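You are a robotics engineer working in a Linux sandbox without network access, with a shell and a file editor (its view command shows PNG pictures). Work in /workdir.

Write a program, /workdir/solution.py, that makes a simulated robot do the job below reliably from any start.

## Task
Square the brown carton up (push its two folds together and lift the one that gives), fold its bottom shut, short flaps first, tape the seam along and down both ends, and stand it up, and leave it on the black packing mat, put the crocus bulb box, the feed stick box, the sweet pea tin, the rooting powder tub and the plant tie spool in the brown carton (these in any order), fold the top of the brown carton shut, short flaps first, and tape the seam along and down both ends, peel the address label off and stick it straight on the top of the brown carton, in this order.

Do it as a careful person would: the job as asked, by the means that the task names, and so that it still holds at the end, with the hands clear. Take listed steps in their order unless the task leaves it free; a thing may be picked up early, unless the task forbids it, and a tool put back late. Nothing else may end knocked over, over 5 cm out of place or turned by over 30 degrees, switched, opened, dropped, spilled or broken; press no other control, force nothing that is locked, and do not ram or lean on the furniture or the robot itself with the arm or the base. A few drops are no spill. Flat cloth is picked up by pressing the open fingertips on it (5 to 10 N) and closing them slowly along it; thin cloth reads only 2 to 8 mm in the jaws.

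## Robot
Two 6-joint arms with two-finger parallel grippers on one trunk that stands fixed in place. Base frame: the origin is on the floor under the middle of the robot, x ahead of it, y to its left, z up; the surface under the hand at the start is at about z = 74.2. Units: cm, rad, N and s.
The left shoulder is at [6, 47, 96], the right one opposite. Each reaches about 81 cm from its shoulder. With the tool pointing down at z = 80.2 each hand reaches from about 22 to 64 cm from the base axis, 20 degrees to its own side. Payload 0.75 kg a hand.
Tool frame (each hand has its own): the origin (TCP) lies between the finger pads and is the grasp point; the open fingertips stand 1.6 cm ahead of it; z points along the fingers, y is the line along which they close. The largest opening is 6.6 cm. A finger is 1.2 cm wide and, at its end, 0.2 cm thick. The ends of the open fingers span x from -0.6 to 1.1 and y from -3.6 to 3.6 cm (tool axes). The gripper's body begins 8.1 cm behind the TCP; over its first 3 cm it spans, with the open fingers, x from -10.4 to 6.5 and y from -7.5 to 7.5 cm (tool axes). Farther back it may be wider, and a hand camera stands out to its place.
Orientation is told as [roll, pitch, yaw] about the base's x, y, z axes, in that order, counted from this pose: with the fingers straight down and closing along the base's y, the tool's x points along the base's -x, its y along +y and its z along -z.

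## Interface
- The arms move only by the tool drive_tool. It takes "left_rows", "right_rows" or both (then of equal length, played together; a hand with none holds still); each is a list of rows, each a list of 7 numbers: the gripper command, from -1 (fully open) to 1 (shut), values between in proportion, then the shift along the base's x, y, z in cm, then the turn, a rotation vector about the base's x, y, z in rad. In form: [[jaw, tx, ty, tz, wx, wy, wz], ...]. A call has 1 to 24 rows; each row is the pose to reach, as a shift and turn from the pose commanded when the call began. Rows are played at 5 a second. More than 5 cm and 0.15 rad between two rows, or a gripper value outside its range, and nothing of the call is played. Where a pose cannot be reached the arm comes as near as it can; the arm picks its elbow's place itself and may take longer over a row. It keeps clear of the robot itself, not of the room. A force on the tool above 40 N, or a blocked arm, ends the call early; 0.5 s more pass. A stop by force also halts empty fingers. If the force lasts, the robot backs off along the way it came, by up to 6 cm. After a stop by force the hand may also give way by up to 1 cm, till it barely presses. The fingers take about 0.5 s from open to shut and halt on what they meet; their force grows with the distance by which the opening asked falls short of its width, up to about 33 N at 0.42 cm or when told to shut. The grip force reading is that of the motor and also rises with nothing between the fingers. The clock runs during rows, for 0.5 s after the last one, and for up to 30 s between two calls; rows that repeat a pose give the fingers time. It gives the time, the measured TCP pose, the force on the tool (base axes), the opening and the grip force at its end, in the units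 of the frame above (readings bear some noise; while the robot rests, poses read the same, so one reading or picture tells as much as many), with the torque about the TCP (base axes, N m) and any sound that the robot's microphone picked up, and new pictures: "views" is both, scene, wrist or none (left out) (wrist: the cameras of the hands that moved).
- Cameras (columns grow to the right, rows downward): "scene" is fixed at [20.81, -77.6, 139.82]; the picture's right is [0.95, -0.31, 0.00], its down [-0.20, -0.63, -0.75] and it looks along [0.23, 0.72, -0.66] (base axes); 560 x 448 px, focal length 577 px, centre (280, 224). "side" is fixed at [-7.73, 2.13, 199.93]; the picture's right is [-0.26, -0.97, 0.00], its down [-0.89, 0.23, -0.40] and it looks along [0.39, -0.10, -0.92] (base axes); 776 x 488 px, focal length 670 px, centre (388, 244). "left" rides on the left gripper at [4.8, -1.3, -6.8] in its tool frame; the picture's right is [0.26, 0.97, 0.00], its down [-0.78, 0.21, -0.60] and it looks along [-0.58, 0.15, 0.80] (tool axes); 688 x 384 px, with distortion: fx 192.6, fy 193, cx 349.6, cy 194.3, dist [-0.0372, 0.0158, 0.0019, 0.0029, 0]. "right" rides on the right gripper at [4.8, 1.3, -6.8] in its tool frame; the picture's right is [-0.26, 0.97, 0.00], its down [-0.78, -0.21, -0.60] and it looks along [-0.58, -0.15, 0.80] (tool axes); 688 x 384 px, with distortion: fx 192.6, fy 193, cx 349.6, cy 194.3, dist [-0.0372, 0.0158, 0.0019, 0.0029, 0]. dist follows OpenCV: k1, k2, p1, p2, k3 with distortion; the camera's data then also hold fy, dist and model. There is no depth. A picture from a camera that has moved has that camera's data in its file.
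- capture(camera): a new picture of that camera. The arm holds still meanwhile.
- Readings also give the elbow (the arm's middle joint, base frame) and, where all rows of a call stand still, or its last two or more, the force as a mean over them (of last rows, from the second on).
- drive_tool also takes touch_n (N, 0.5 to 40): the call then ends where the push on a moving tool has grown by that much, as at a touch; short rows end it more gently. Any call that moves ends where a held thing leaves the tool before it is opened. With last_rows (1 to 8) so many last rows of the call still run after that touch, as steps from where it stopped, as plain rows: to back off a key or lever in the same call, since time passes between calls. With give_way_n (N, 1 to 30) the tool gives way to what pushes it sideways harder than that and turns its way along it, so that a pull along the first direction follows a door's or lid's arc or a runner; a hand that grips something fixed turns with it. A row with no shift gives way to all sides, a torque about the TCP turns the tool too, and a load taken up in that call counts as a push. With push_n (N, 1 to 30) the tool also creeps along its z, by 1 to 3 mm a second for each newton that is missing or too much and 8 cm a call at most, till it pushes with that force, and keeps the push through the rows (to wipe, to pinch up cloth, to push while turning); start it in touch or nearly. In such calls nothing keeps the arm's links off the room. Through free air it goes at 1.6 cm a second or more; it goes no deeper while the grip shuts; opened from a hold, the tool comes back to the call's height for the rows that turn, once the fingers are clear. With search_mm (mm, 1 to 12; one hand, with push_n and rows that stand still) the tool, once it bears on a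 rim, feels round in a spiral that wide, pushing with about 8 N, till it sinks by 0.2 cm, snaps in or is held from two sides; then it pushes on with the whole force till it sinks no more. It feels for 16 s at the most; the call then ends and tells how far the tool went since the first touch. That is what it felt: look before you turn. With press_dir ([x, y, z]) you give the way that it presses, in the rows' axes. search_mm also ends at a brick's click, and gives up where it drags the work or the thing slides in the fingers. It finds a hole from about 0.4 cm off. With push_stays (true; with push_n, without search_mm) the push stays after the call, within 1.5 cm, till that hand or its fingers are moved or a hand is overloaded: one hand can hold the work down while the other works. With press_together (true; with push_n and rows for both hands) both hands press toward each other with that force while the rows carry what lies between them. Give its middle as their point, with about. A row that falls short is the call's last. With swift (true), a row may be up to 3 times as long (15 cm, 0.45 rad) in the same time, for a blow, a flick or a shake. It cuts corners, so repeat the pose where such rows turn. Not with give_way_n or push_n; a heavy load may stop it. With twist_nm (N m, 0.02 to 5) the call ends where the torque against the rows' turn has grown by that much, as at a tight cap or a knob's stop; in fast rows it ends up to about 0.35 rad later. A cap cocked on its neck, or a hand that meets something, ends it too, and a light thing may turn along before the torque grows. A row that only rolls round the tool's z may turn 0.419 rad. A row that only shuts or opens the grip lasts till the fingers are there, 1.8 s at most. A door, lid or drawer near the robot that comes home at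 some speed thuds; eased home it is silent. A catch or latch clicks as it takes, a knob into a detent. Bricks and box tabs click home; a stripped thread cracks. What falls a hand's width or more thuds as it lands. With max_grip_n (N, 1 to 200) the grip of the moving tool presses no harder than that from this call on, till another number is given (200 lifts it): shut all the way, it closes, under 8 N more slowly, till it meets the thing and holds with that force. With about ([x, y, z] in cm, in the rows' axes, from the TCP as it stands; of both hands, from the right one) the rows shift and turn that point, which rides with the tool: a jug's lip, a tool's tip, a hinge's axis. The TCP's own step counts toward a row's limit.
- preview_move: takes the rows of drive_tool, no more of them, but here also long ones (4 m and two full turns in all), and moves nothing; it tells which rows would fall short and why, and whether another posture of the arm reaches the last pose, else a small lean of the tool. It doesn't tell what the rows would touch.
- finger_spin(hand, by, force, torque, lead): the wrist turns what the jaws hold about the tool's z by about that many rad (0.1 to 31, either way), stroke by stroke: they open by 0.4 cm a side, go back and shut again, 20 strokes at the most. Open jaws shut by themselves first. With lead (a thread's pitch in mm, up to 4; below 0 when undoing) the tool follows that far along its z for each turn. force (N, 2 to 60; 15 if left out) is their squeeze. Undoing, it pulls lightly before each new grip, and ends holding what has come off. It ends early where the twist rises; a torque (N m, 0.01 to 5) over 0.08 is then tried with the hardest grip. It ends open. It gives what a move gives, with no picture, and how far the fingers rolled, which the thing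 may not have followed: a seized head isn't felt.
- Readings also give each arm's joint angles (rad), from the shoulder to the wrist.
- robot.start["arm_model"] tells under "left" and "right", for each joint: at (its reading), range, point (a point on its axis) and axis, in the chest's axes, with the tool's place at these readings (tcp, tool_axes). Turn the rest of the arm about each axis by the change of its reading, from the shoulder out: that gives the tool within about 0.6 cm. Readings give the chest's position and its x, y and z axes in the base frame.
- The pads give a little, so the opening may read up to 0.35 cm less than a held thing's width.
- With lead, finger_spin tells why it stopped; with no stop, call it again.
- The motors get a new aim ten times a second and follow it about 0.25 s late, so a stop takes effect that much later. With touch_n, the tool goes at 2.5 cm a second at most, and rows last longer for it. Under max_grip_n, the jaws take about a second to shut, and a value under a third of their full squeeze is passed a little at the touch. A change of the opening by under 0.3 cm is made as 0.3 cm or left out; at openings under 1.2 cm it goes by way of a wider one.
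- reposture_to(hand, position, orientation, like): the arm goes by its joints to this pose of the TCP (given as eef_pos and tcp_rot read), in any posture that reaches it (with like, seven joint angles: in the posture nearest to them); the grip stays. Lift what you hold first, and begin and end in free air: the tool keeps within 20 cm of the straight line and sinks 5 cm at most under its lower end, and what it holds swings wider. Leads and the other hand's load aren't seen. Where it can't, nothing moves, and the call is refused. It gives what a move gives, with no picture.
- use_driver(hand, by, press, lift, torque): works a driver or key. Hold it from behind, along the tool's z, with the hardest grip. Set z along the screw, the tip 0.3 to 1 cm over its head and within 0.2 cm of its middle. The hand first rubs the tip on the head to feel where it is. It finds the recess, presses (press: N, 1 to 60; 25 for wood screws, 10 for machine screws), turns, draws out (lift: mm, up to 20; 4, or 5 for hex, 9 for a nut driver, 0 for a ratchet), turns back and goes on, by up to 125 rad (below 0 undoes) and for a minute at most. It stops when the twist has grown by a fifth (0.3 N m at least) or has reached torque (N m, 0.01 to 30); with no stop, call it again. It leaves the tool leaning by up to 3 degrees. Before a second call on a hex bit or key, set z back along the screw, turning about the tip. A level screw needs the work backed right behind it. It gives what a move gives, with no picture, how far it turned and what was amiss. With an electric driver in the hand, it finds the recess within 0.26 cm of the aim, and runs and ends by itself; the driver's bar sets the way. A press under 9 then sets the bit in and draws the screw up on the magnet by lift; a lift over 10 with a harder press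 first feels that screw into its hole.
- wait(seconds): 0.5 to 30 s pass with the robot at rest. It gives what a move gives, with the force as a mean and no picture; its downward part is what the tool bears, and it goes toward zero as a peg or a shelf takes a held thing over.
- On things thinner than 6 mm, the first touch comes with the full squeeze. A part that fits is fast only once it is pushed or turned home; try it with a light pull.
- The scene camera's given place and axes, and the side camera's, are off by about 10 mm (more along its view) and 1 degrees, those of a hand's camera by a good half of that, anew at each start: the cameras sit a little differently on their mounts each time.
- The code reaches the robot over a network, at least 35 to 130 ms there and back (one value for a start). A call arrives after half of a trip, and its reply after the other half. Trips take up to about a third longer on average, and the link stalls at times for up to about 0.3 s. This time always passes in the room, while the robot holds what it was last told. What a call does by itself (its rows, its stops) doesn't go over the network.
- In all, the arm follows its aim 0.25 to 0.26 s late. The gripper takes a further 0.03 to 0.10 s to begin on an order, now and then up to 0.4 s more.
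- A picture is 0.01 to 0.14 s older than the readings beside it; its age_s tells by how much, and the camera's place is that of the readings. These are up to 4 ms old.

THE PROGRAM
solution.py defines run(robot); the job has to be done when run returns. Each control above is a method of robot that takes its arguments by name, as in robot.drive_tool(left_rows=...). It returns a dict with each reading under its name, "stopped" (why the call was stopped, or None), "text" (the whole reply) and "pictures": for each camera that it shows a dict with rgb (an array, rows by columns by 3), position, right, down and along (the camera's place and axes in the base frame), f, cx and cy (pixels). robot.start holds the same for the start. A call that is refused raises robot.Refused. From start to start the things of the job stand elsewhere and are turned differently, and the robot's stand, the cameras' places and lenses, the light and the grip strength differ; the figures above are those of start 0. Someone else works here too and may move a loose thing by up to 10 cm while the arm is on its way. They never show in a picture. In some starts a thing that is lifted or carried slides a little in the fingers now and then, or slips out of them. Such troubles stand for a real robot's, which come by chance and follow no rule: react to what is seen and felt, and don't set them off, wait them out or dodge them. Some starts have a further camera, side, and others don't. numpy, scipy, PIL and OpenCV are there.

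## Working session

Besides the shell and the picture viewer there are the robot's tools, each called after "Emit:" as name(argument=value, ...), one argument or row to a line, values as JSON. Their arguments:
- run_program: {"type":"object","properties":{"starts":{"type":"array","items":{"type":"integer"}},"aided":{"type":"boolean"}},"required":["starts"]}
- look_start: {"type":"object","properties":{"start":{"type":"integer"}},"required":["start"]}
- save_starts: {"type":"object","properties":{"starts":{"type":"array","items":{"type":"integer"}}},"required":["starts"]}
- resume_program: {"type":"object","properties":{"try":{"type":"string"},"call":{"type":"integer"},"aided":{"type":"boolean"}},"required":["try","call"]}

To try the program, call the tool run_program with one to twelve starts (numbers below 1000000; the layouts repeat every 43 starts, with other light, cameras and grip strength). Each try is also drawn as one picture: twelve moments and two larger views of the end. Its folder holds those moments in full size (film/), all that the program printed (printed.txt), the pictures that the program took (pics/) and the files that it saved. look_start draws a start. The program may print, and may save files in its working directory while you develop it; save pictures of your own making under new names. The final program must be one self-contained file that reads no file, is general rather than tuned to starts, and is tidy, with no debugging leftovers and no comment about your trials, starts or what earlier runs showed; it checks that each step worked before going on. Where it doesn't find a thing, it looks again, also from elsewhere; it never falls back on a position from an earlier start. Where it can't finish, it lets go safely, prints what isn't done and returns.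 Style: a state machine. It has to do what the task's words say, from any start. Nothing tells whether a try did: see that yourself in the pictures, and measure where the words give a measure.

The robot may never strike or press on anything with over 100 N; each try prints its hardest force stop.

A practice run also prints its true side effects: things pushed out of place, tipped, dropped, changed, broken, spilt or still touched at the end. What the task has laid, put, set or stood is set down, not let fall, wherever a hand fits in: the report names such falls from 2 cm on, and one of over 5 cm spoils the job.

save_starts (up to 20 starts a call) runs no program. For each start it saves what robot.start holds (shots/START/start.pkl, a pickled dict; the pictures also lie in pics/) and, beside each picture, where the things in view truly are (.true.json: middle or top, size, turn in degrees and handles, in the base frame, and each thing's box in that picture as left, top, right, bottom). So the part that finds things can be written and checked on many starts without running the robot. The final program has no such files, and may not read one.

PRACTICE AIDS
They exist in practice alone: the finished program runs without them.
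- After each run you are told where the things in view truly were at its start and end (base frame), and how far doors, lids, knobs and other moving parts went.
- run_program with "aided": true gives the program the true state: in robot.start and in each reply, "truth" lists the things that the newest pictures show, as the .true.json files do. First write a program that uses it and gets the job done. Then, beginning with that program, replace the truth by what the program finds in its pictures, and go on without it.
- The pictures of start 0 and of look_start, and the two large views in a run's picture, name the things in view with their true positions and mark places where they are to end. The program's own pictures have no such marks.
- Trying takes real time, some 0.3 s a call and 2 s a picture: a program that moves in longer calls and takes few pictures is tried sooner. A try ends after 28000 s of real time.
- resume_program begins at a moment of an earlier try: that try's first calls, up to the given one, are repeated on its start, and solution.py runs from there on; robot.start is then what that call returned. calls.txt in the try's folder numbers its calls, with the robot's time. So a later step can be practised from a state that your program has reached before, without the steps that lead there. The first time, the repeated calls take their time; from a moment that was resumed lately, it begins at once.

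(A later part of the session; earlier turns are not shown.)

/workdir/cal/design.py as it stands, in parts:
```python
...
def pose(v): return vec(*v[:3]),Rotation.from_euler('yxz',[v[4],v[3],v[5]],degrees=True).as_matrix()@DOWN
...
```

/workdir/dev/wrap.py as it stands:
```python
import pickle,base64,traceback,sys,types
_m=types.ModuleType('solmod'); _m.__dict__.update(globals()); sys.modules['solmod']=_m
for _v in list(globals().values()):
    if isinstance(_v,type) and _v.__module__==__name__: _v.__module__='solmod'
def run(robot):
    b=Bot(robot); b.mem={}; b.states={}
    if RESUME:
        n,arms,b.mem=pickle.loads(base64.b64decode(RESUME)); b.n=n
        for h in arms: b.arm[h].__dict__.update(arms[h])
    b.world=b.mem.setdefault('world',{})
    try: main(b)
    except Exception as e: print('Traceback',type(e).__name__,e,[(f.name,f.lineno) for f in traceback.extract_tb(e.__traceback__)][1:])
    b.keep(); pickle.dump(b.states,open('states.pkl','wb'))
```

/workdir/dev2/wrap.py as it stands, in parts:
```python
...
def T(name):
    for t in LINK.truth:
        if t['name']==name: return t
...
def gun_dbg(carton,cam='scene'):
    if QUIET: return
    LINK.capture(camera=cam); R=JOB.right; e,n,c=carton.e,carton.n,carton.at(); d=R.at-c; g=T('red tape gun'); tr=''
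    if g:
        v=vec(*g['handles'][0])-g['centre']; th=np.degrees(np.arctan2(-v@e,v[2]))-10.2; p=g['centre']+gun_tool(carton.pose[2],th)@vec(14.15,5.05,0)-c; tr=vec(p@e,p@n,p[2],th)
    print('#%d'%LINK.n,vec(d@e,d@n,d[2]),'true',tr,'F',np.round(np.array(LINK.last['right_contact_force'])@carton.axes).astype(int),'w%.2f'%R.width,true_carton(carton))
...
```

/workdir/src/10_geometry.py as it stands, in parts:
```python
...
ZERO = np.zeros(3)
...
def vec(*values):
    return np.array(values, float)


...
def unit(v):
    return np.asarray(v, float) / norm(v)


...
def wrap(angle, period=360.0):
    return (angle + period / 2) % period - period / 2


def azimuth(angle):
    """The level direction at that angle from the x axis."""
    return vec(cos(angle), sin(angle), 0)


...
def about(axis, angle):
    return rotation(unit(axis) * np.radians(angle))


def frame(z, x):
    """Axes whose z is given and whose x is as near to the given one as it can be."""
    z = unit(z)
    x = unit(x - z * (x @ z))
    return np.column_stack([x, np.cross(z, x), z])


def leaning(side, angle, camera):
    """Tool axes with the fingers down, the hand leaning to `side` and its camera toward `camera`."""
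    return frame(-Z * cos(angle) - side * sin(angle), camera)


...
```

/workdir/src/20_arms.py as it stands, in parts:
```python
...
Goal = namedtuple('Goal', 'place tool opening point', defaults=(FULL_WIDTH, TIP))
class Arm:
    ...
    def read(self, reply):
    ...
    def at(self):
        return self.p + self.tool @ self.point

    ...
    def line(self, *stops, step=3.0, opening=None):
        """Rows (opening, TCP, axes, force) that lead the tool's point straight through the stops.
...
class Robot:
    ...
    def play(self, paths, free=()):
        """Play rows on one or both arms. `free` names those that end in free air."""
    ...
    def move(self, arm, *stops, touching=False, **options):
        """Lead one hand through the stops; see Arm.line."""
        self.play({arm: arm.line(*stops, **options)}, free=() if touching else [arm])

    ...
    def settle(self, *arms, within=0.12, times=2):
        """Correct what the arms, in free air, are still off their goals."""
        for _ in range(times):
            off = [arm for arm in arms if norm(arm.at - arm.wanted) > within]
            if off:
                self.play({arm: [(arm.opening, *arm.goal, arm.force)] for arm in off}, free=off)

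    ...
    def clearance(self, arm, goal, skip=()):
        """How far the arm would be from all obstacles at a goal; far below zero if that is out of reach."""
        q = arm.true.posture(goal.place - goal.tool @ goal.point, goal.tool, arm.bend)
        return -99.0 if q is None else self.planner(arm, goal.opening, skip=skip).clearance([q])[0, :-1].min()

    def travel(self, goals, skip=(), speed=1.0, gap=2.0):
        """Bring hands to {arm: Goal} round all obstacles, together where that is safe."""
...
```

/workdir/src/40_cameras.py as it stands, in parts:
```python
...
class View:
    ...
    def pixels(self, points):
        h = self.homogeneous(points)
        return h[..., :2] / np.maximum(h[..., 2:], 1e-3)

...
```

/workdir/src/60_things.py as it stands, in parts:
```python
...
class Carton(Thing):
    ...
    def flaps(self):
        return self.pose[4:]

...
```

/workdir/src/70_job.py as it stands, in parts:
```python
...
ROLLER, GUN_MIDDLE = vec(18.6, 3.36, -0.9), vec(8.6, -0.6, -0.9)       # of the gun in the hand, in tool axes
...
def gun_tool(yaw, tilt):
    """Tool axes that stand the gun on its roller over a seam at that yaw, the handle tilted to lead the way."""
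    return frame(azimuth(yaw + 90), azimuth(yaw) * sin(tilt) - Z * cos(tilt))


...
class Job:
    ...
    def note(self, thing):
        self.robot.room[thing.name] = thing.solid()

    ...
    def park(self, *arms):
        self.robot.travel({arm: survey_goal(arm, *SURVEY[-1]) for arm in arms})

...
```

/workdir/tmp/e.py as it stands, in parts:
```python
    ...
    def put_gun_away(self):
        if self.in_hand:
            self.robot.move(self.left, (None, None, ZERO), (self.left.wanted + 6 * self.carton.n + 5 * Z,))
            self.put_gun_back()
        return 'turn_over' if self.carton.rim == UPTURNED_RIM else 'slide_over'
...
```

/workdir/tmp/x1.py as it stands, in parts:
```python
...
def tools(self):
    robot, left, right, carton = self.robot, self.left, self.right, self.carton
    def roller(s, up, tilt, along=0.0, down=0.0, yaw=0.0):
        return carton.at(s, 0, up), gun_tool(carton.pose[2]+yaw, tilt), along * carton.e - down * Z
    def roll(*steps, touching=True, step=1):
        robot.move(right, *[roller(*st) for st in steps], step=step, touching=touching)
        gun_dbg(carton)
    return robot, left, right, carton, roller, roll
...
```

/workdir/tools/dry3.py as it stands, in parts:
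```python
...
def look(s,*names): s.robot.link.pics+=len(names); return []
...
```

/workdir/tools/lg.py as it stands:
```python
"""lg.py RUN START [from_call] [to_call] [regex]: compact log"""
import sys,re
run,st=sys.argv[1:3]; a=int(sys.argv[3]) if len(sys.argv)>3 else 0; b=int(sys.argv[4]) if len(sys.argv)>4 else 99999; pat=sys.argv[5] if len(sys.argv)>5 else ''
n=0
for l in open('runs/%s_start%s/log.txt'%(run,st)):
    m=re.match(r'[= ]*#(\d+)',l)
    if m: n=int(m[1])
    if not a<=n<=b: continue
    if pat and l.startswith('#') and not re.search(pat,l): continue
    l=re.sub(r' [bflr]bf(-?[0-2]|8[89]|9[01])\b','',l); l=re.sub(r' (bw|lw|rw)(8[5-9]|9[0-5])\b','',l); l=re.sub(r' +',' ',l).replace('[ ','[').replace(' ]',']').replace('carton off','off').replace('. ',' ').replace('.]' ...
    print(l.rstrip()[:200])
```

```bash
cd /workdir && cat >> tmp/x1.py <<'E'
def x_dabs(self):
    robot, left, right, carton, roller, roll = tools(self)
    def dab(s,up,tilt,off,f):
        robot.move(right,roller(s+off,up,tilt),touching=True)
        p,t,F=roller(s,up,tilt,f)
        robot.play({right:[(0,p-t@ROLLER,t,F)]}); gun_dbg(carton)
        robot.move(right,roller(s+off,up,tilt),touching=True)
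    robot.travel({right: Goal(*roller(15, -3.8, -10)[:2], 0, ROLLER)}); robot.settle(right)
    for up in UP1: dab(12.6,up,-10,1.5,-5)
    roll((14.1,3.5,-10),(S0,3.5,-10))
    roll((S0, 1.8, -10, 0, 8), (2.5, 1.8, -5, 0, 8))
    robot.move(left, (None, None, ZERO), (left.wanted + 3 * Z - carton.e,))
    side, hold = azimuth(carton.pose[2] + 125), carton.at(1, 4, 0.55)
    robot.travel({left: Goal(hold + 10 * (side + Z), leaning(side, 58, -Z), 0)})
    roll((-3.5, 1.8, 10, 0, 8), (-9, 1.7, 25, 0, 8))
    robot.move(left, (hold + 1.5 * Z,))
    robot.move(left, (hold, None, -16 * Z), touching=True)
    roll((-12.3,1.4,30,0,6),(-13.6,1.0,36,0,5),(-14.4,0.2,50))
    for up in UP2: dab(-12.6,up,60,-1.7,4)
    roll((-19, -4, 45), (-22, 5, 23), touching=False)
    self.put_gun_away()
    return 'x_look'
E
cat > tmp/x2.py <<'E'
UP1=[-3.6]; S0=8.8; UP2=[-3.6]
E
./mk -r 107_start81 x_tape FIRST=x_dabs ARMS=r tmp/x1.py tmp/x2.py
```

```text
107_start81 167; 
```

Emit:
resume_program(
  try="107_start81",
  call=167,
  aided=true,
)

```text
start 81: the program ran to its end; ended at 370 s after 41 calls; force stops 0; side effects: none; picture: runs/120_start81/film.png
truly, at the start (base frame, cm): brown carton middle [38.5, 0.5, 74.4], turned -90.0 degrees; black packing mat top [38.5, -7.0, 74.2], turned 90.0 degrees; crocus bulb box middle [42.2, 19.1, 76.1], turned 167.0 degrees; brown carton inside top [34.0, 0.5, 82.0], turned -90.0 degrees; feed stick box middle [40.1, 32.0, 75.2], turned 94.0 degrees; sweet pea tin middle [56.8, 1.0, 75.2], turned -118.0 degrees; rooting powder tub middle [51.4, 30.5, 76.0], turned -148.0 degrees; plant tie spool middle [54.8, 9.7, 76.2], turned -179.0 degrees; address label middle [61.5, -17.0, 81.5], turned -90.0 degrees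; hanging planter middle [57.0, 41.0, 121.1], turned 90.0 degrees; brown carton back bottom flap middle [29.6, -14.5, 75.3], turned to 0.0 degrees (shut 90.0, open 0.0); brown carton back wall middle [38.5, -14.5, 75.3], turned to 178.0 degrees (shut 90.0, open 0.0); brown carton left wall middle [38.5, 4.0, 75.0], turned to 2.0 degrees (shut 90.0, open 0.0); brown carton left top flap middle [47.0, 4.0, 75.0], turned to 0.0 degrees (shut 90.0, open 0.0); brown carton front bottom flap middle [29.6, 0.5, 74.4], turned to 0.0 degrees (shut 90.0, open 0.0); brown carton left bottom flap middle [30.0, 4.0, 75.0], turned to 0.0 degrees (shut 90.0, open 0.0)
truly, at the end (base frame, cm): brown carton middle [41.2, -7.9, 86.8], turned 139.0 degrees; crocus bulb box middle [42.3, 19.3, 76.1], turned 166.0 degrees; brown carton inside top [36.2, -13.7, 91.3], turned 139.0 degrees; feed stick box middle [40.1, 32.0, 75.2], turned 94.0 degrees; sweet pea tin middle [29.6, 27.4, 75.1], turned -39.0 degrees; rooting powder tub middle [51.4, 30.5, 76.0], turned -148.0 degrees; plant tie spool middle [54.8, 9.7, 76.2], turned -179.0 degrees; address label middle [61.5, -17.0, 81.5], turned -90.0 degrees; brown carton right wall middle [28.0, -6.6, 86.8], turned to 92.4 degrees (shut 90.0, open 0.0); brown carton left wall middle [45.0, -21.2, 86.8], turned to 92.4 degrees (shut 90.0, open 0.0); brown carton right bottom flap middle [31.0, -9.0, 91.4], turned to 92.5 degrees (shut 90.0, open 0.0); brown carton left bottom flap middle [42.0, -18.8, 91.4], turned to 91.6 degrees (shut 90.0, open 0.0); red tape gun middle [43.4, -36.2, 76.9], turned 5.0 degrees; brown carton left top flap middle [45.0, -21.2, 78.4], turned to 0.0 degrees (shut 90.0, open 0.0); brown carton right top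 flap middle [28.0, -6.6, 78.4], turned to -0.0 degrees (shut 90.0, open 0.0); brown carton front bottom flap middle [38.7, -10.8, 91.9], turned to 90.4 degrees (shut 90.0, open 0.0)
truly, parts that move: brown carton back bottom flap turns from 90 (shut) to 0 (open) degrees: 0 at the start, 0 to 90.4 on the way, 90.2 at the end; brown carton back wall turns from 90 (shut) to 0 (open) degrees: 178 at the start, 87.6 to 178 on the way, 87.6 at the end; brown carton left wall turns from 90 (shut) to 0 (open) degrees: 2 at the start, 2 to 92.4 on the way, 92.4 at the end; brown carton left top flap turns from 90 (shut) to 0 (open) degrees: 0 at the start, 0 to 0 on the way, 0 at the end; brown carton front bottom flap turns from 90 (shut) to 0 (open) degrees: 0 at the start, 0 to 90.4 on the way, 90.4 at the end; brown carton left bottom flap turns from 90 (shut) to 0 (open) degrees: 0 at the start, 0 to 91.8 on the way, 91.6 at the end; brown carton right bottom flap turns from 90 (shut) to 0 (open) degrees: 92.5 at the start, 92.5 to 92.5 on the way, 92.5 at the end; brown carton right wall turns from 90 (shut) to 0 (open) degrees: 92.4 at the start, 92.4 to 92.4 on the way, 92.4 at the end
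09:26:50 end #208 t370 real 47
```

```bash
cd /workdir && python3 tools/lg.py 120 81
```

```text
== #167 t292 r0 x_dabs
#173 [11.5 0 -3.5] true [12 -0.4 -4.5 -9.7] F [10 6 -7] w2.08 off [-0.9 -0.6 1.3]
#176 [8.6 0.1 3.3] true [9 -0.4 2.4 -8.4] F [5 6 -5] w2.05 off [-0.9 -0.6 1.3]
 #177 heard rrip
#178 [2.9 0 1.9] true [2.6 -0.9 1.3 -4.7] F [4 5 5] w2.08 off [-0.9 -0.6 1.3]
 #181 heard rrrip
#182 [-9.1 0 1.7] true [-8.7 -0.8 1.5 25.4] F [4 -3 4] w2.08 off [-1 -0.7 1.3]
 #185 heard rip
#186 [-14.5 -0.2 -0.1] true [-14.2 -0.7 -0.1 50] F [5 -5 -3] w2.05 off [-0.9 -0.6 1.3]
#189 [-11.9 -0.2 -4.1] true [-13 -0.7 -5.8 55.4] F [-9 5 -7] w2.24 off [-0.8 -0.7 1.3]
 #191 heard snap
#193 [-22.1 0 4.3] true [-24 -0.6 3.5 16.6] F [0 0 -9] w2.24 off [-0.8 -0.7 1.3]
== #203 t358 r41 x_look
end #208 t370 real 47
```

View /workdir/runs/120_start81/ends.png

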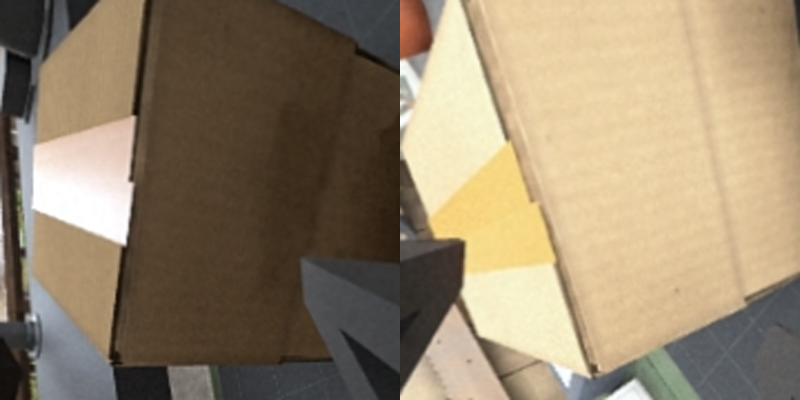

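```bash
cd /workdir && cat > tmp/x2.py <<'E'
def x_f(self):
    robot, left, right, carton, roller, roll = tools(self)
    roll((-9,3.5,10),(-4,3.5,10)); roll((-9,3.5,10))
    for f in (1,2,3,4,5,6,4,3,2,1,0):
        print('f',f); roll((-9,1.9,10,0,f),(-4,1.9,10,0,f)); roll((-9,1.9,10,0,f))
    return 'done'
E
./mk -r 111_start81 x_b FIRST=x_f ARMS=r tmp/x1.py tmp/x2.py
```

```text
111_start81 181; 
```

Emit:
resume_program(
  try="111_start81",
  call=181,
  aided=true,
)

```text
start 81: the program ran to its end; ended at 365 s after 48 calls; force stops 0; side effects: sw carton front bottom is still touched; sw gun is still touched; picture: runs/121_start81/film.png
truly, at the start (base frame, cm): brown carton middle [38.5, 0.5, 74.4], turned -90.0 degrees; black packing mat top [38.5, -7.0, 74.2], turned 90.0 degrees; crocus bulb box middle [42.2, 19.1, 76.1], turned 167.0 degrees; brown carton inside top [34.0, 0.5, 82.0], turned -90.0 degrees; feed stick box middle [40.1, 32.0, 75.2], turned 94.0 degrees; sweet pea tin middle [56.8, 1.0, 75.2], turned -118.0 degrees; rooting powder tub middle [51.4, 30.5, 76.0], turned -148.0 degrees; plant tie spool middle [54.8, 9.7, 76.2], turned -179.0 degrees; address label middle [61.5, -17.0, 81.5], turned -90.0 degrees; hanging planter middle [57.0, 41.0, 121.1], turned 90.0 degrees; brown carton back bottom flap middle [29.6, -14.5, 75.3], turned to 0.0 degrees (shut 90.0, open 0.0); brown carton back wall middle [38.5, -14.5, 75.3], turned to 178.0 degrees (shut 90.0, open 0.0); brown carton left wall middle [38.5, 4.0, 75.0], turned to 2.0 degrees (shut 90.0, open 0.0); brown carton left top flap middle [47.0, 4.0, 75.0], turned to 0.0 degrees (shut 90.0, open 0.0); brown carton front bottom flap middle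 [29.6, 0.5, 74.4], turned to 0.0 degrees (shut 90.0, open 0.0); brown carton left bottom flap middle [30.0, 4.0, 75.0], turned to 0.0 degrees (shut 90.0, open 0.0)
truly, at the end (base frame, cm): brown carton middle [41.2, -7.7, 86.8], turned 139.0 degrees; crocus bulb box middle [42.3, 19.3, 76.1], turned 166.0 degrees; brown carton inside top [36.2, -13.5, 91.3], turned 139.0 degrees; feed stick box middle [40.1, 32.0, 75.2], turned 94.0 degrees; sweet pea tin middle [29.6, 27.4, 75.1], turned -39.0 degrees; rooting powder tub middle [51.4, 30.5, 76.0], turned -148.0 degrees; plant tie spool middle [54.8, 9.7, 76.2], turned -179.0 degrees; address label middle [61.5, -17.0, 81.5], turned -90.0 degrees; brown carton front bottom flap middle [38.7, -10.6, 91.9], turned to 90.4 degrees (shut 90.0, open 0.0); red tape gun middle [32.1, -9.8, 108.1], turned -45.0 degrees; brown carton left bottom flap middle [41.9, -18.7, 91.4], turned to 91.6 degrees (shut 90.0, open 0.0); brown carton back bottom flap middle [34.2, -16.9, 91.9], turned to 90.0 degrees (shut 90.0, open 0.0); brown carton right bottom flap middle [31.0, -8.8, 91.4], turned to 92.4 degrees (shut 90.0, open 0.0); brown carton left wall middle [44.9, -21.1, 86.8], turned to 92.4 degrees (shut 90.0, open 0.0); brown carton back wall middle [31.7, -19.8, 86.8], turned to 87.6 degrees (shut 90.0, open 0.0); brown carton right wall middle [28.0, -6.4, 86.8], turned to 92.4 degrees (shut 90.0, open 0.0)
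truly, parts that move: brown carton back bottom flap turns from 90 (shut) to 0 (open) degrees: 0 at the start, 0 to 90.2 on the way, 90 at the end; brown carton back wall turns from 90 (shut) to 0 (open) degrees: 178 at the start, 87.6 to 178 on the way, 87.6 at the end; brown carton left wall turns from 90 (shut) to 0 (open) degrees: 2 at the start, 2 to 92.4 on the way, 92.4 at the end; brown carton left top flap turns from 90 (shut) to 0 (open) degrees: 0 at the start, 0 to 0 on the way, 0 at the end; brown carton front bottom flap turns from 90 (shut) to 0 (open) degrees: 0 at the start, 0 to 90.4 on the way, 90.4 at the end; brown carton left bottom flap turns from 90 (shut) to 0 (open) degrees: 0 at the start, 0 to 91.6 on the way, 91.6 at the end; brown carton right bottom flap turns from 90 (shut) to 0 (open) degrees: 92.5 at the start, 92.4 to 92.5 on the way, 92.4 at the end; brown carton right wall turns from 90 (shut) to 0 (open) degrees: 92.4 at the start, 92.4 to 92.4 on the way, 92.4 at the end
09:28:43 f 1
 f 2
 f 3
 f 4
 f 5
 f 6
 f 4
 f 3
 f 2
 f 1
 f 0
 end #229 t364 real 38
```

```bash
cd /workdir && python3 tools/lg.py 121 81 | cut -c1-75
```

```text
== #181 t320 r0 x_f
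#183 [-3.8 0 3.1] true [-3.2 -0.6 2.6 11.7] F [-3 8 -4] w2.05 off [-0.9 -0.
#185 [-9.1 -0.2 3.4] true [-8.9 -0.8 3 10.5] F [3 -6 -6] w2.05 off [-0.9 -0
f 1
#187 [-4.1 0 2] true [-3.9 -0.7 1.5 9.9] F [-1 6 -2] w2.05 off [-0.9 -0.6 1
 #188 heard snap, rip
#189 [-9 0 2] true [-8.7 -0.7 1.5 10.7] F [2 -6 -3] w2.05 off [-0.9 -0.6 1.
f 2
 #190 heard rip
#191 [-4.1 0 2] true [-4 -0.7 1.5 9.5] F [-1 5 -2] w2.05 off [-0.9 -0.6 1.3
#193 [-9 -0.1 2] true [-8.9 -0.7 1.5 9.9] F [2 -5 -2] w2.05 off [-0.9 -0.6 
f 3
 #194 heard rip
#195 [-4 0 2] true [-3.9 -0.7 1.5 10.3] F [-2 6 1] w2.05 off [-0.9 -0.6 1.3
 #196 heard rip
#197 [-9 0.1 1.9] true [-8.8 -0.7 1.5 10.3] F [3 -6 -1] w2.05 off [-0.9 -0.
f 4
 #198 heard rip
#199 [-4.2 0 2] true [-4.1 -0.7 1.4 9.3] F [0 4 0] w2.05 off [-0.9 -0.6 1.3
 #200 heard rip
#201 [-9 0 1.9] true [-8.9 -0.7 1.5 9.9] F [3 -5 0] w2.05 off [-0.9 -0.6 1.
f 5
 #202 heard rip
#203 [-4.2 0 2] true [-4.1 -0.7 1.4 9.7] F [0 5 2] w2.05 off [-0.9 -0.6 1.3
 #204 heard rip
#205 [-8.8 0 1.9] true [-8.8 -0.6 1.5 10.3] F [4 -5 1] w2.05 off [-0.9 -0.6
f 6
 #206 heard rip
#207 [-4.2 -0.1 2] true [-4.1 -0.7 1.4 9.7] F [-1 7 2] w2.05 off [-0.9 -0.6
 #208 heard rip
#209 [-8.8 0.1 2] true [-8.6 -0.5 1.5 10.7] F [3 -5 3] w2.05 off [-1 -0.6 1
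f 4
 #210 heard rip
#211 [-4.2 0 2] true [-4.1 -0.7 1.4 9.7] F [-3 6 1] w2.05 off [-1 -0.6 1.3]
 #212 heard rip
#213 [-8.9 0 1.9] true [-8.6 -0.7 1.5 10.7] F [3 -5 0] w2.05 off [-1 -0.6 1
f 3
 #214 heard rip
#215 [-4.1 0.1 2] true [-4 -0.6 1.4 9.7] F [-2 5 1] w2.05 off [-1 -0.6 1.3]
 #216 heard rip
#217 [-9 0.1 1.9] true [-8.8 -0.7 1.5 10.3] F [4 -5 -1] w2.05 off [-1 -0.6 
f 2
 #218 heard rip
#219 [-4.1 0 1.9] true [-3.9 -0.7 1.4 10.1] F [-1 5 -1] w2.05 off [-1 -0.6 
#221 [-9 0 1.9] true [-8.8 -0.7 1.5 10.3] F [3 -7 -2] w2.05 off [-1 -0.6 1.
f 1
#223 [-4 0 2] true [-3.8 -0.7 1.5 10.3] F [-2 6 0] w2.05 off [-1 -0.6 1.3]
#225 [-9.1 0 1.9] true [-8.8 -0.7 1.5 10.3] F [3 -6 -4] w2.05 off [-1 -0.6 
f 0
#227 [-3.9 0.1 2] true [-3.9 -0.6 1.5 9.5] F [-1 7 -3] w2.05 off [-1 -0.6 1
#229 [-9.1 0.1 2] true [-8.9 -0.6 1.5 10.3] F [3 -7 -5] w2.05 off [-1 -0.6 
end #229 t364 real 38
```

```bash
cd /workdir && cat > tmp/x2.py <<'E'
def x_y(self):
    robot, left, right, carton = self.robot, self.left, self.right, self.carton
    def roller(s, up, tilt, along=0.0, down=0.0, skew=0.0):
        return carton.at(s, -SH*abs(skew), up), gun_tool(carton.pose[2]+YW*skew, tilt), along * carton.e - down * Z
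    def roll(*steps, touching=True, step=1):
        robot.move(right, *[roller(*st) for st in steps], step=step, touching=touching); gun_dbg(carton)
    robot.travel({right: Goal(*roller(15, -4.2, -10,0,0,1)[:2], 0, ROLLER)}); robot.settle(right)
    roll((12.7,-4.2,-10,0,0,1),(12.6,-4.2,-10,-5,0,1))
    for up in (-3,-1.8,-0.6): roll((12.6,up,-10,-5,0,1))
    roll((14.1,0,-10,0,0,1),(14.1,3.5,-10),(8.8,3.5,-10))
    roll((8.8, 1.8, -10, 0, 8), (2.5, 1.8, -5, 0, 8))
    robot.move(left, (None, None, ZERO), (left.wanted + 3 * Z - carton.e,))
    side, hold = azimuth(carton.pose[2] + 125), carton.at(1, 4, 0.55)
    robot.travel({left: Goal(hold + 10 * (side + Z), leaning(side, 58, -Z), 0)})
    roll((-3.5, 1.8, 10, 0, 8), (-9, 1.7, 25, 0, 8))
    robot.move(left, (hold + 1.5 * Z,))
    robot.move(left, (hold, None, -16 * Z), touching=True)
    roll((-12.3,1.4,30,0,6),(-13.6,1.0,36,0,5),(-14.4,-0.5,60,0,0,-1))
    roll((-12.6,-0.5,60,4,0,-1))
    for up in (-1.7,-2.9,-4.1): roll((-12.6,up,60,4,0,-1))
    roll((-19, -4, 45), (-22, 5, 23), touching=False)
    self.put_gun_away()
    return 'x_look'
SH,YW=1.3,6
E
./mk -r 107_start81 x_tape FIRST=x_y ARMS=r tmp/x1.py tmp/x2.py
```

```text
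107_start81 167; 
```

Emit:
resume_program(
  try="107_start81",
  call=167,
  aided=true,
)

```text
start 81: the program ran to its end; ended at 375 s after 49 calls; force stops 0; side effects: none; picture: runs/122_start81/film.png
truly, at the start (base frame, cm): brown carton middle [38.5, 0.5, 74.4], turned -90.0 degrees; black packing mat top [38.5, -7.0, 74.2], turned 90.0 degrees; crocus bulb box middle [42.2, 19.1, 76.1], turned 167.0 degrees; brown carton inside top [34.0, 0.5, 82.0], turned -90.0 degrees; feed stick box middle [40.1, 32.0, 75.2], turned 94.0 degrees; sweet pea tin middle [56.8, 1.0, 75.2], turned -118.0 degrees; rooting powder tub middle [51.4, 30.5, 76.0], turned -148.0 degrees; plant tie spool middle [54.8, 9.7, 76.2], turned -179.0 degrees; address label middle [61.5, -17.0, 81.5], turned -90.0 degrees; hanging planter middle [57.0, 41.0, 121.1], turned 90.0 degrees; brown carton back bottom flap middle [29.6, -14.5, 75.3], turned to 0.0 degrees (shut 90.0, open 0.0); brown carton back wall middle [38.5, -14.5, 75.3], turned to 178.0 degrees (shut 90.0, open 0.0); brown carton left wall middle [38.5, 4.0, 75.0], turned to 2.0 degrees (shut 90.0, open 0.0); brown carton left top flap middle [47.0, 4.0, 75.0], turned to 0.0 degrees (shut 90.0, open 0.0); brown carton front bottom flap middle [29.6, 0.5, 74.4], turned to 0.0 degrees (shut 90.0, open 0.0); brown carton left bottom flap middle [30.0, 4.0, 75.0], turned to 0.0 degrees (shut 90.0, open 0.0)
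truly, at the end (base frame, cm): brown carton middle [41.1, -7.9, 86.8], turned 139.0 degrees; crocus bulb box middle [42.3, 19.3, 76.1], turned 166.0 degrees; brown carton inside top [36.1, -13.6, 91.3], turned 139.0 degrees; feed stick box middle [40.1, 32.0, 75.2], turned 94.0 degrees; sweet pea tin middle [29.6, 27.4, 75.1], turned -39.0 degrees; rooting powder tub middle [51.4, 30.5, 76.0], turned -148.0 degrees; plant tie spool middle [54.8, 9.7, 76.2], turned -179.0 degrees; address label middle [61.5, -17.0, 81.5], turned -90.0 degrees; brown carton right wall middle [27.9, -6.5, 86.8], turned to 92.4 degrees (shut 90.0, open 0.0); brown carton left wall middle [44.8, -21.2, 86.8], turned to 92.4 degrees (shut 90.0, open 0.0); brown carton right bottom flap middle [30.9, -8.9, 91.4], turned to 92.5 degrees (shut 90.0, open 0.0); brown carton left bottom flap middle [41.8, -18.8, 91.4], turned to 91.6 degrees (shut 90.0, open 0.0); red tape gun middle [43.4, -36.2, 76.9], turned 4.0 degrees; brown carton left top flap middle [44.8, -21.2, 78.4], turned to 0.0 degrees (shut 90.0, open 0.0); brown carton right top flap middle [27.9, -6.5, 78.4], turned to -0.0 degrees (shut 90.0, open 0.0); brown carton front bottom flap middle [38.6, -10.7, 91.9], turned to 90.4 degrees (shut 90.0, open 0.0)
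truly, parts that move: brown carton back bottom flap turns from 90 (shut) to 0 (open) degrees: 0 at the start, 0 to 90.4 on the way, 90.1 at the end; brown carton back wall turns from 90 (shut) to 0 (open) degrees: 178 at the start, 87.6 to 178 on the way, 87.6 at the end; brown carton left wall turns from 90 (shut) to 0 (open) degrees: 2 at the start, 2 to 92.4 on the way, 92.4 at the end; brown carton left top flap turns from 90 (shut) to 0 (open) degrees: 0 at the start, 0 to 0 on the way, 0 at the end; brown carton front bottom flap turns from 90 (shut) to 0 (open) degrees: 0 at the start, 0 to 90.4 on the way, 90.4 at the end; brown carton left bottom flap turns from 90 (shut) to 0 (open) degrees: 0 at the start, 0 to 91.8 on the way, 91.6 at the end; brown carton right bottom flap turns from 90 (shut) to 0 (open) degrees: 92.5 at the start, 92.5 to 92.5 on the way, 92.5 at the end; brown carton right wall turns from 90 (shut) to 0 (open) degrees: 92.4 at the start, 92.4 to 92.4 on the way, 92.4 at the end
09:31:27 end #216 t375 real 55
```

```bash
cd /workdir && python3 tools/lg.py 122 81
```

```text
== #167 t292 r0 x_y
#172 [11.7 -1.6 -4.1] true [12.1 -1.2 -5.1 -9.7] F [8 4 -8] w2.08 off [-0.9 -0.6 1.3]
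#174 [11.5 -1.4 -3] true [12 -1 -4 -9.7] F [5 0 -10] w2.11 off [-0.9 -0.6 1.3]
#176 [11.5 -1.4 -1.7] true [12.2 -0.9 -2.8 -9.2] F [4 0 -10] w2.11 off [-0.9 -0.6 1.3]
#178 [11.5 -1.5 -0.6] true [12.1 -1 -1.6 -9.3] F [4 0 -10] w2.11 off [-0.9 -0.6 1.3]
#180 [8.7 0 3.2] true [8.7 -0.4 2.3 -9.2] F [5 6 -4] w2.05 off [-0.9 -0.6 1.3]
 #181 heard rrip
#182 [3 -0.2 1.9] true [2.6 -1 1.4 -4.7] F [3 3 6] w2.08 off [-0.9 -0.8 1.3]
 #185 heard rrrip
#186 [-9.1 0.1 1.7] true [-8.6 -0.7 1.5 25.7] F [4 -4 5] w2.08 off [-1 -0.7 1.3]
 #189 heard rip
#190 [-14.5 -1.3 -0.6] true [-14.2 -0.9 -0.7 59.9] F [6 -5 -3] w2.05 off [-1 -0.7 1.3]
#192 [-12 -1.4 -0.8] true [-12.9 -1.4 -2.1 57.5] F [-11 6 -7] w2.18 off [-0.9 -0.8 1.3]
#194 [-11.9 -1.4 -1.5] true [-12.9 -1.5 -2.9 56.4] F [-3 0 -1] w2.18 off [-0.9 -0.8 1.3]
#196 [-11.9 -1.4 -2.5] true [-13 -1.4 -4 56.2] F [-4 0 0] w2.18 off [-0.9 -0.8 1.3]
#198 [-11.9 -1.3 -3.8] true [-12.9 -1.4 -5.1 56.7] F [-4 0 -1] w2.18 off [-0.9 -0.8 1.3]
 #199 heard snap
#201 [-22.1 0 4.3] true [-23.2 -0.6 3.6 19.4] F [-1 0 -9] w2.16 off [-0.9 -0.8 1.3]
== #211 t363 r48 x_look
end #216 t375 real 55
```

View /workdir/runs/122_start81/ends.png

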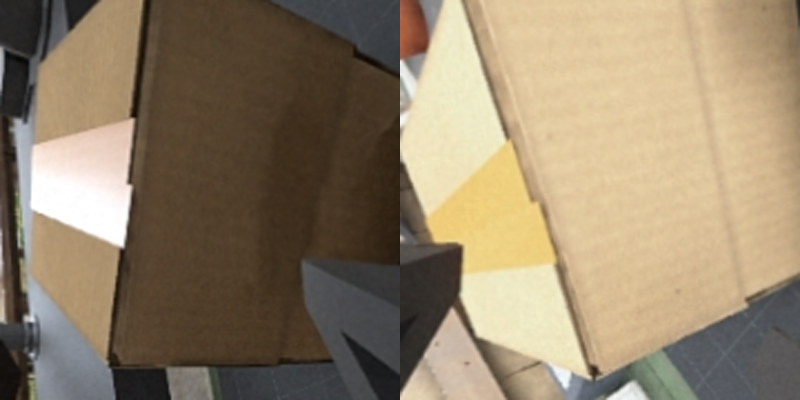

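```bash
cd /workdir && ls runs/107_start81/pics | grep -v json | tail -12; grep -n "capture" runs/107_start81/calls.txt | tail -12; python3 tools/lg.py 107 81 | tail -30
```

```text
205_scene.png
207_scene.png
212_scene.png
216_scene.png
218_scene.png
220_scene.png
222_scene.png
224_scene.png
226_scene.png
228_scene.png
241_right.png
245_left.png
176:176 299.9 s capture
178:178 302.9 s capture
183:183 316.1 s capture
187:187 322.3 s capture
189:189 324.0 s capture
191:191 325.2 s capture
193:193 326.5 s capture
195:195 327.8 s capture
197:197 329.0 s capture
199:199 334.5 s capture
211:211 365.1 s capture
214:214 372.7 s capture
== #143 t241 r0 x_prep
#146 right down r[-0.3 -0.1 -0.2] F[1 4 15] w6.5 _[40.9 -7.7 86.8] y139 t90 rbf92
#147 down r[-0.3 -0.1 -0.2] F[-1 1 13] w6.5 _[40.7 -7.6 86.8] y139 t90 rbf92
#151 held r[0.1 -0.2 -0.1] F[4 4 1] w6.6 _[41.2 -7.8 86.8] y139 t90 rbf92 rtf0
#155 see carton [37.3 -13.7 -42.3 -1.7 90 90 90 90] q1.7 moved 2.0 off [-0.9 -0.6 1.3]_[41.2 -7.8 86.8] y139 t90 rbf92 rtf0
#159 see tape gun [57.8 -39.8 5.2] q1.7 moved 0.1 None
#164 gun r[0.3 0 -0.1] F[-6 -3 6] w2.1 _[41.2 -7.8 86.8] y139 t90 rbf92
#167 up r[-0.3 -0.1 -0.6] F[-1 1 -9] w2.1 _[41.2 -7.8 86.8] y139 t90 rbf92
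== #167 t292 r27 x_tape
#170 [14.9 0 -5.2] true [15.2 -0.4 -6 -9.1] F [-1 0 -10] w2.08 off [-0.9 -0.6 1.3]
#172 [11.5 0 -5.3] true [11.9 -0.2 -6.2 -9.6] F [7 5 -8] w2.08 off [-0.9 -0.6 1.3]
#174 [11.1 0.2 3.1] true [11.3 0 2.3 -10.4] F [0 0 -8] w2.05 off [-0.9 -0.6 1.3]
#176 [9.4 0.1 2.9] true [9.9 -0.1 2 -9.1] F [5 6 -5] w2.05 off [-0.9 -0.6 1.3]
 #177 heard rrip
#178 [3 0 2.2] true [3 -0.6 1.5 -3.5] F [4 3 7] w2.05 off [-0.9 -0.6 1.3]
 #181 heard rrrrip
 #182 heard rip
#183 [-10 -0.2 1.3] true [-8.8 -0.2 1.6 46.4] F [5 -4 2] w2.08 off [-0.9 -0.6 1.3]
 #186 heard rip
#187 [-13.4 -0.2 -1.2] true [-13.2 -0.4 -1.6 57.6] F [-3 0 0] w2.08 off [-0.9 -0.6 1.3]
 #188 heard rip
#189 [-11.9 -0.1 -4.3] true [-13.3 -1 -6.3 53.4] F [-5 1 -1] w2.21 off [-0.9 -0.6 1.3]
#191 [-11.7 -0.2 -5.2] true [-13.1 -1.1 -7 49.6] F [-9 5 -9] w2.21 off [-0.9 -0.6 1.3]
 #192 heard snap
#193 [-11.6 -0.1 -5.5] true [-13.3 -1.2 -7.3 44.9] F [-9 4 -7] w2.21 off [-0.9 -0.6 1.3]
#195 [-12.1 0 -5.6] true [-13.9 -1.3 -7.2 39.7] F [-9 5 -6] w2.21 off [-0.9 -0.6 1.3]
#197 [-12.6 0.1 -5.7] true [-14.6 -1.4 -7.2 34.7] F [-11 3 -3] w2.21 off [-0.9 -0.6 1.3]
#199 [-17.8 0 4.4] true [-18.9 -0.2 3.5 19.3] F [0 0 -8] w2.13 off [-0.9 -0.6 1.3]
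== #209 t360 r69 x_look
end #214 t373 real 74
```

```bash
cd /workdir && ls runs/107_start81/pics/*right.png; python3 - <<'E'
import cv2,glob,numpy as np
fs=sorted(glob.glob('runs/107_start81/pics/*right.png'))
im=cv2.imread(fs[1]); print(fs[1],im.shape)
cv2.imwrite('tmp/a.png',cv2.resize(im,None,fx=2,fy=2,interpolation=cv2.INTER_CUBIC))
E
```

```text
runs/107_start81/pics/182_right.png
runs/107_start81/pics/187_right.png
runs/107_start81/pics/241_right.png
runs/107_start81/pics/187_right.png (384, 688, 3)
```

View /workdir/tmp/a.png

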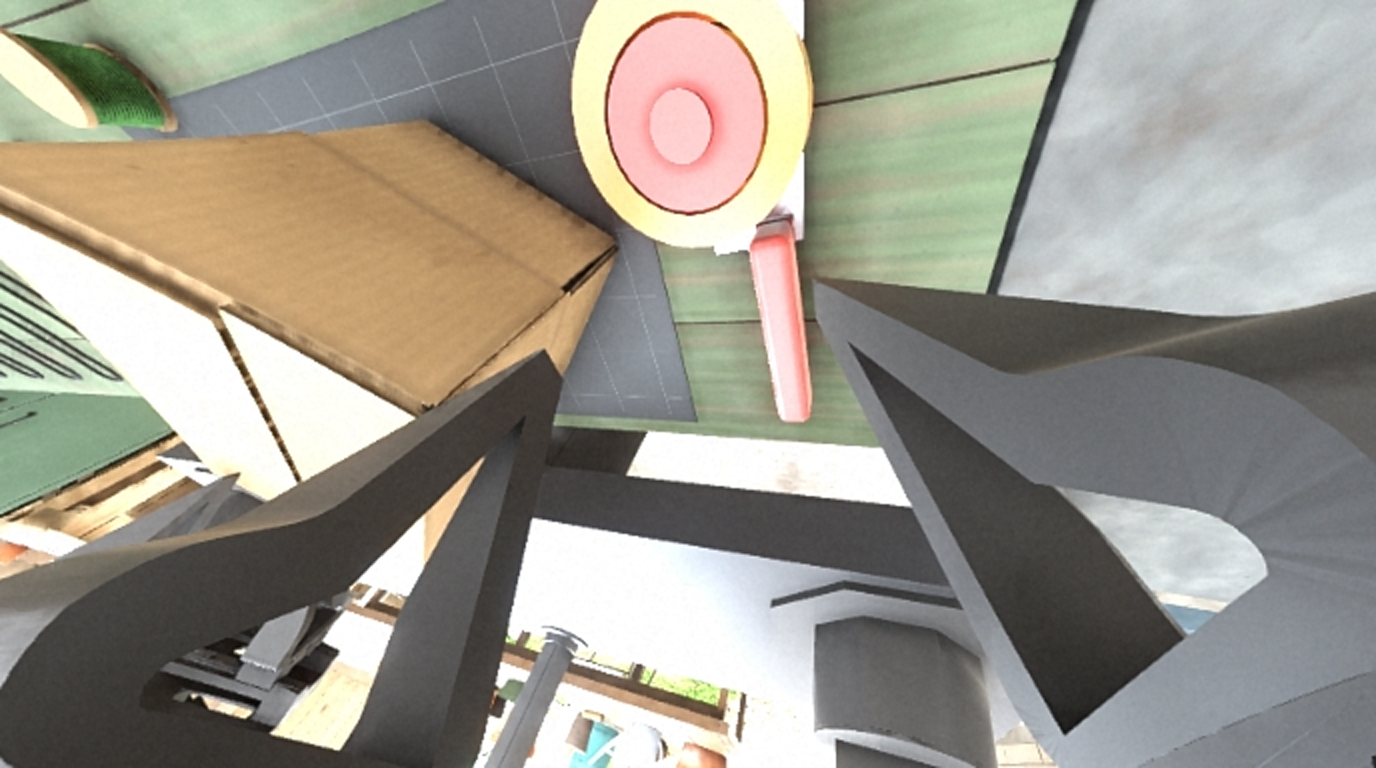

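```bash
cd /workdir && cat > tmp/x2.py <<'E'
def x_n(self):
    robot, left, right, c = self.robot, self.left, self.right, self.carton
    robot.move(left, (None, None, ZERO), (left.wanted + 6 * c.n + 8 * Z,)); self.park(left)
    c.flaps[:]=0; self.note(c)
    P=vec(42,-8,106); tool=gun_tool(0,20); ims=[]
    robot.travel({right: Goal(P,tool,0,ROLLER)})
    tool=right.tool; P=right.at
    for name,d in (('side',tool[:,2]),('side2',unit(tool[:,2]+0.8*tool[:,0])),('front',unit(tool[:,2]+0.9*tool[:,1])),('back',unit(tool[:,2]-0.9*tool[:,1]))):
        for dist,roll in product((13,15,17),(Z,-Z,X,-X)):
            g=Goal(P+dist*d,frame(-d,roll)@about(Y,15),point=self.eyes.mounts['left'][0])
            if robot.clearance(left,g)>0.5: break
        else: print('no',name); continue
        robot.travel({left:g},gap=0.5); v=self.eyes.look('left')[0]
        im=cv2.copyMakeBorder(v.rgb[:,:,::-1].copy(),200,200,200,200,0); u,w=v.pixels(P[None])[0].astype(int)
        im=cv2.resize(im[w+100:w+300,u+100:u+300],(600,600),interpolation=cv2.INTER_CUBIC)
        for k,col in enumerate(((0,0,255),(0,255,0),(255,0,0))):
            q=v.pixels((P+tool[:,k]*2)[None])[0]-(u,w); cv2.line(im,(300,300),tuple((300+3*q).astype(int).tolist()),col,1)
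        ims.append(im); print(name,dist)
    while len(ims)<4: ims.append(0*ims[0])
    cv2.imwrite('ends.png',np.vstack([np.hstack(ims[:2]),np.hstack(ims[2:])]))
    return 'done'
E
./mk -r 107_start81 x_tape FIRST=x_n ARMS=r tmp/x1.py tmp/x2.py
```

```text
107_start81 167; 
```

Emit:
resume_program(
  try="107_start81",
  call=167,
  aided=true,
)

```text
start 81: the program ran to its end; ended at 333 s after 14 calls; force stops 0; side effects: sw gun is still touched; picture: runs/123_start81/film.png
truly, at the start (base frame, cm): brown carton middle [38.5, 0.5, 74.4], turned -90.0 degrees; black packing mat top [38.5, -7.0, 74.2], turned 90.0 degrees; crocus bulb box middle [42.2, 19.1, 76.1], turned 167.0 degrees; brown carton inside top [34.0, 0.5, 82.0], turned -90.0 degrees; feed stick box middle [40.1, 32.0, 75.2], turned 94.0 degrees; sweet pea tin middle [56.8, 1.0, 75.2], turned -118.0 degrees; rooting powder tub middle [51.4, 30.5, 76.0], turned -148.0 degrees; plant tie spool middle [54.8, 9.7, 76.2], turned -179.0 degrees; address label middle [61.5, -17.0, 81.5], turned -90.0 degrees; hanging planter middle [57.0, 41.0, 121.1], turned 90.0 degrees; brown carton back bottom flap middle [29.6, -14.5, 75.3], turned to 0.0 degrees (shut 90.0, open 0.0); brown carton back wall middle [38.5, -14.5, 75.3], turned to 178.0 degrees (shut 90.0, open 0.0); brown carton left wall middle [38.5, 4.0, 75.0], turned to 2.0 degrees (shut 90.0, open 0.0); brown carton left top flap middle [47.0, 4.0, 75.0], turned to 0.0 degrees (shut 90.0, open 0.0); brown carton front bottom flap middle [29.6, 0.5, 74.4], turned to 0.0 degrees (shut 90.0, open 0.0); brown carton left bottom flap middle [30.0, 4.0, 75.0], turned to 0.0 degrees (shut 90.0, open 0.0)
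truly, at the end (base frame, cm): brown carton middle [41.2, -7.8, 86.8], turned 139.0 degrees; crocus bulb box middle [42.3, 19.3, 76.1], turned 166.0 degrees; brown carton inside top [36.2, -13.6, 91.3], turned 139.0 degrees; feed stick box middle [40.1, 32.0, 75.2], turned 94.0 degrees; sweet pea tin middle [29.6, 27.4, 75.1], turned -39.0 degrees; rooting powder tub middle [51.4, 30.5, 76.0], turned -148.0 degrees; plant tie spool middle [54.8, 9.7, 76.2], turned -179.0 degrees; address label middle [61.5, -17.0, 81.5], turned -90.0 degrees; red tape gun middle [41.7, -8.1, 120.8], turned 1.0 degrees; brown carton front bottom flap middle [39.2, -10.1, 94.3], turned to 52.0 degrees (shut 90.0, open 0.0); brown carton right bottom flap middle [31.0, -8.8, 91.4], turned to 92.5 degrees (shut 90.0, open 0.0); brown carton back bottom flap middle [33.6, -17.5, 94.2], turned to 53.3 degrees (shut 90.0, open 0.0); brown carton left bottom flap middle [41.9, -18.8, 91.4], turned to 91.6 degrees (shut 90.0, open 0.0); brown carton right wall middle [28.0, -6.5, 86.8], turned to 92.4 degrees (shut 90.0, open 0.0); brown carton left wall middle [44.9, -21.1, 86.8], turned to 92.4 degrees (shut 90.0, open 0.0); brown carton back wall middle [31.6, -19.8, 86.8], turned to 87.6 degrees (shut 90.0, open 0.0)
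truly, parts that move: brown carton back bottom flap turns from 90 (shut) to 0 (open) degrees: 0 at the start, 0 to 90.4 on the way, 53.3 at the end; brown carton back wall turns from 90 (shut) to 0 (open) degrees: 178 at the start, 87.6 to 178 on the way, 87.6 at the end; brown carton left wall turns from 90 (shut) to 0 (open) degrees: 2 at the start, 2 to 92.4 on the way, 92.4 at the end; brown carton left top flap turns from 90 (shut) to 0 (open) degrees: 0 at the start, 0 to 0 on the way, 0 at the end; brown carton front bottom flap turns from 90 (shut) to 0 (open) degrees: 0 at the start, 0 to 89.2 on the way, 52 at the end; brown carton left bottom flap turns from 90 (shut) to 0 (open) degrees: 0 at the start, 0 to 91.8 on the way, 91.6 at the end; brown carton right bottom flap turns from 90 (shut) to 0 (open) degrees: 92.5 at the start, 92.5 to 92.5 on the way, 92.5 at the end; brown carton right wall turns from 90 (shut) to 0 (open) degrees: 92.4 at the start, 92.4 to 92.4 on the way, 92.4 at the end
09:33:20 side 13
 side2 13
 front 13
 back 13
 end #181 t333 real 22
```

View /workdir/runs/123_start81/ends.png

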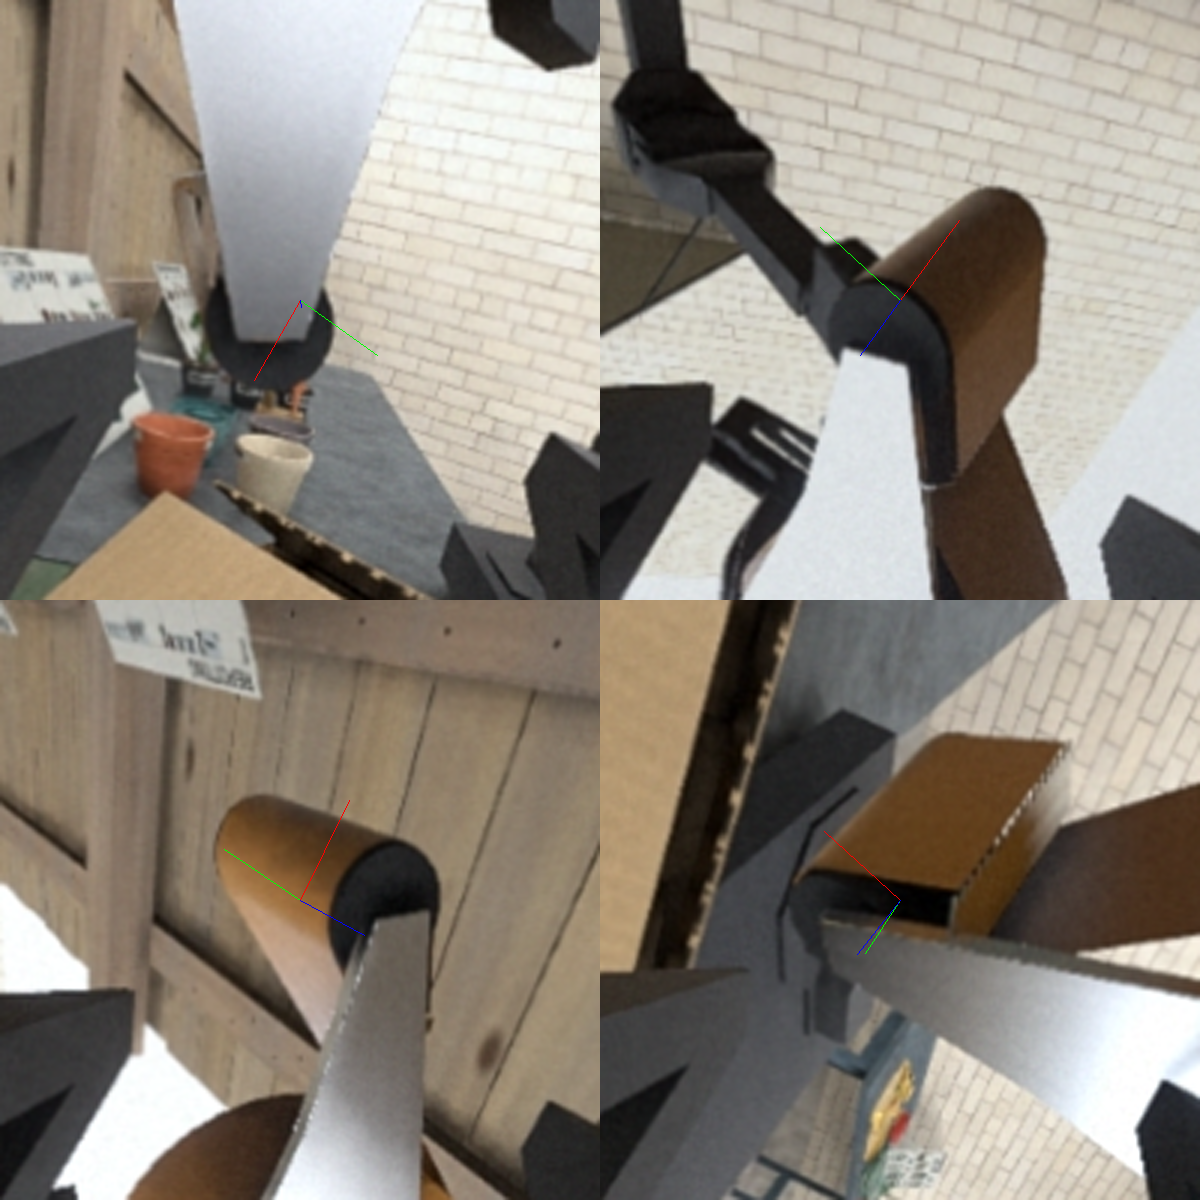

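```bash
cd /workdir && python3 - <<'E'
import json,glob
for f in sorted(glob.glob('shots/*/pics/*.true.json'))[:400]:
    for t in json.load(open(f)) if isinstance(json.load(open(f)),list) else json.load(open(f)).get('things',[]):
        if 'gun' in t['name']: print(f,t); raise SystemExit
E
python3 - <<'E'
s=open('/workdir/dev2/wrap.py').read()
s=s.replace("tr=vec(p@e,p@n,p[2],th)","w=unit(v); side=np.degrees(np.arcsin(w@n)); tr=vec(p@e,p@n-15*(w@n),p[2],th,side,g['yaw'],g['tilt'])")
open('/workdir/dev2/wrap.py','w').write(s)
E
cat > tmp/x2.py <<'E'
STEPS=[(-12.3,1.4,30,0,6),(-13.4,1.0,36,0,5),(-13.9,-0.6,81),(-12.6,-0.6,81,6,0),(-12.6,-2.5,81,6),(-12.6,-4.5,81,6),(-14.5,-4.5,81)]
def x_b(self):
    robot, left, right, carton, roller, roll = tools(self)
    for st in STEPS: roll(st); print(T('red tape gun')['centre'],T('red tape gun')['handles'],right.p,right.tool[:,0]*100,right.tool[:,2]*100)
    return 'done'
E
./mk -r 111_start81 x_b ARMS=r tmp/x1.py tmp/x2.py
```

```text
111_start81 181; 
```

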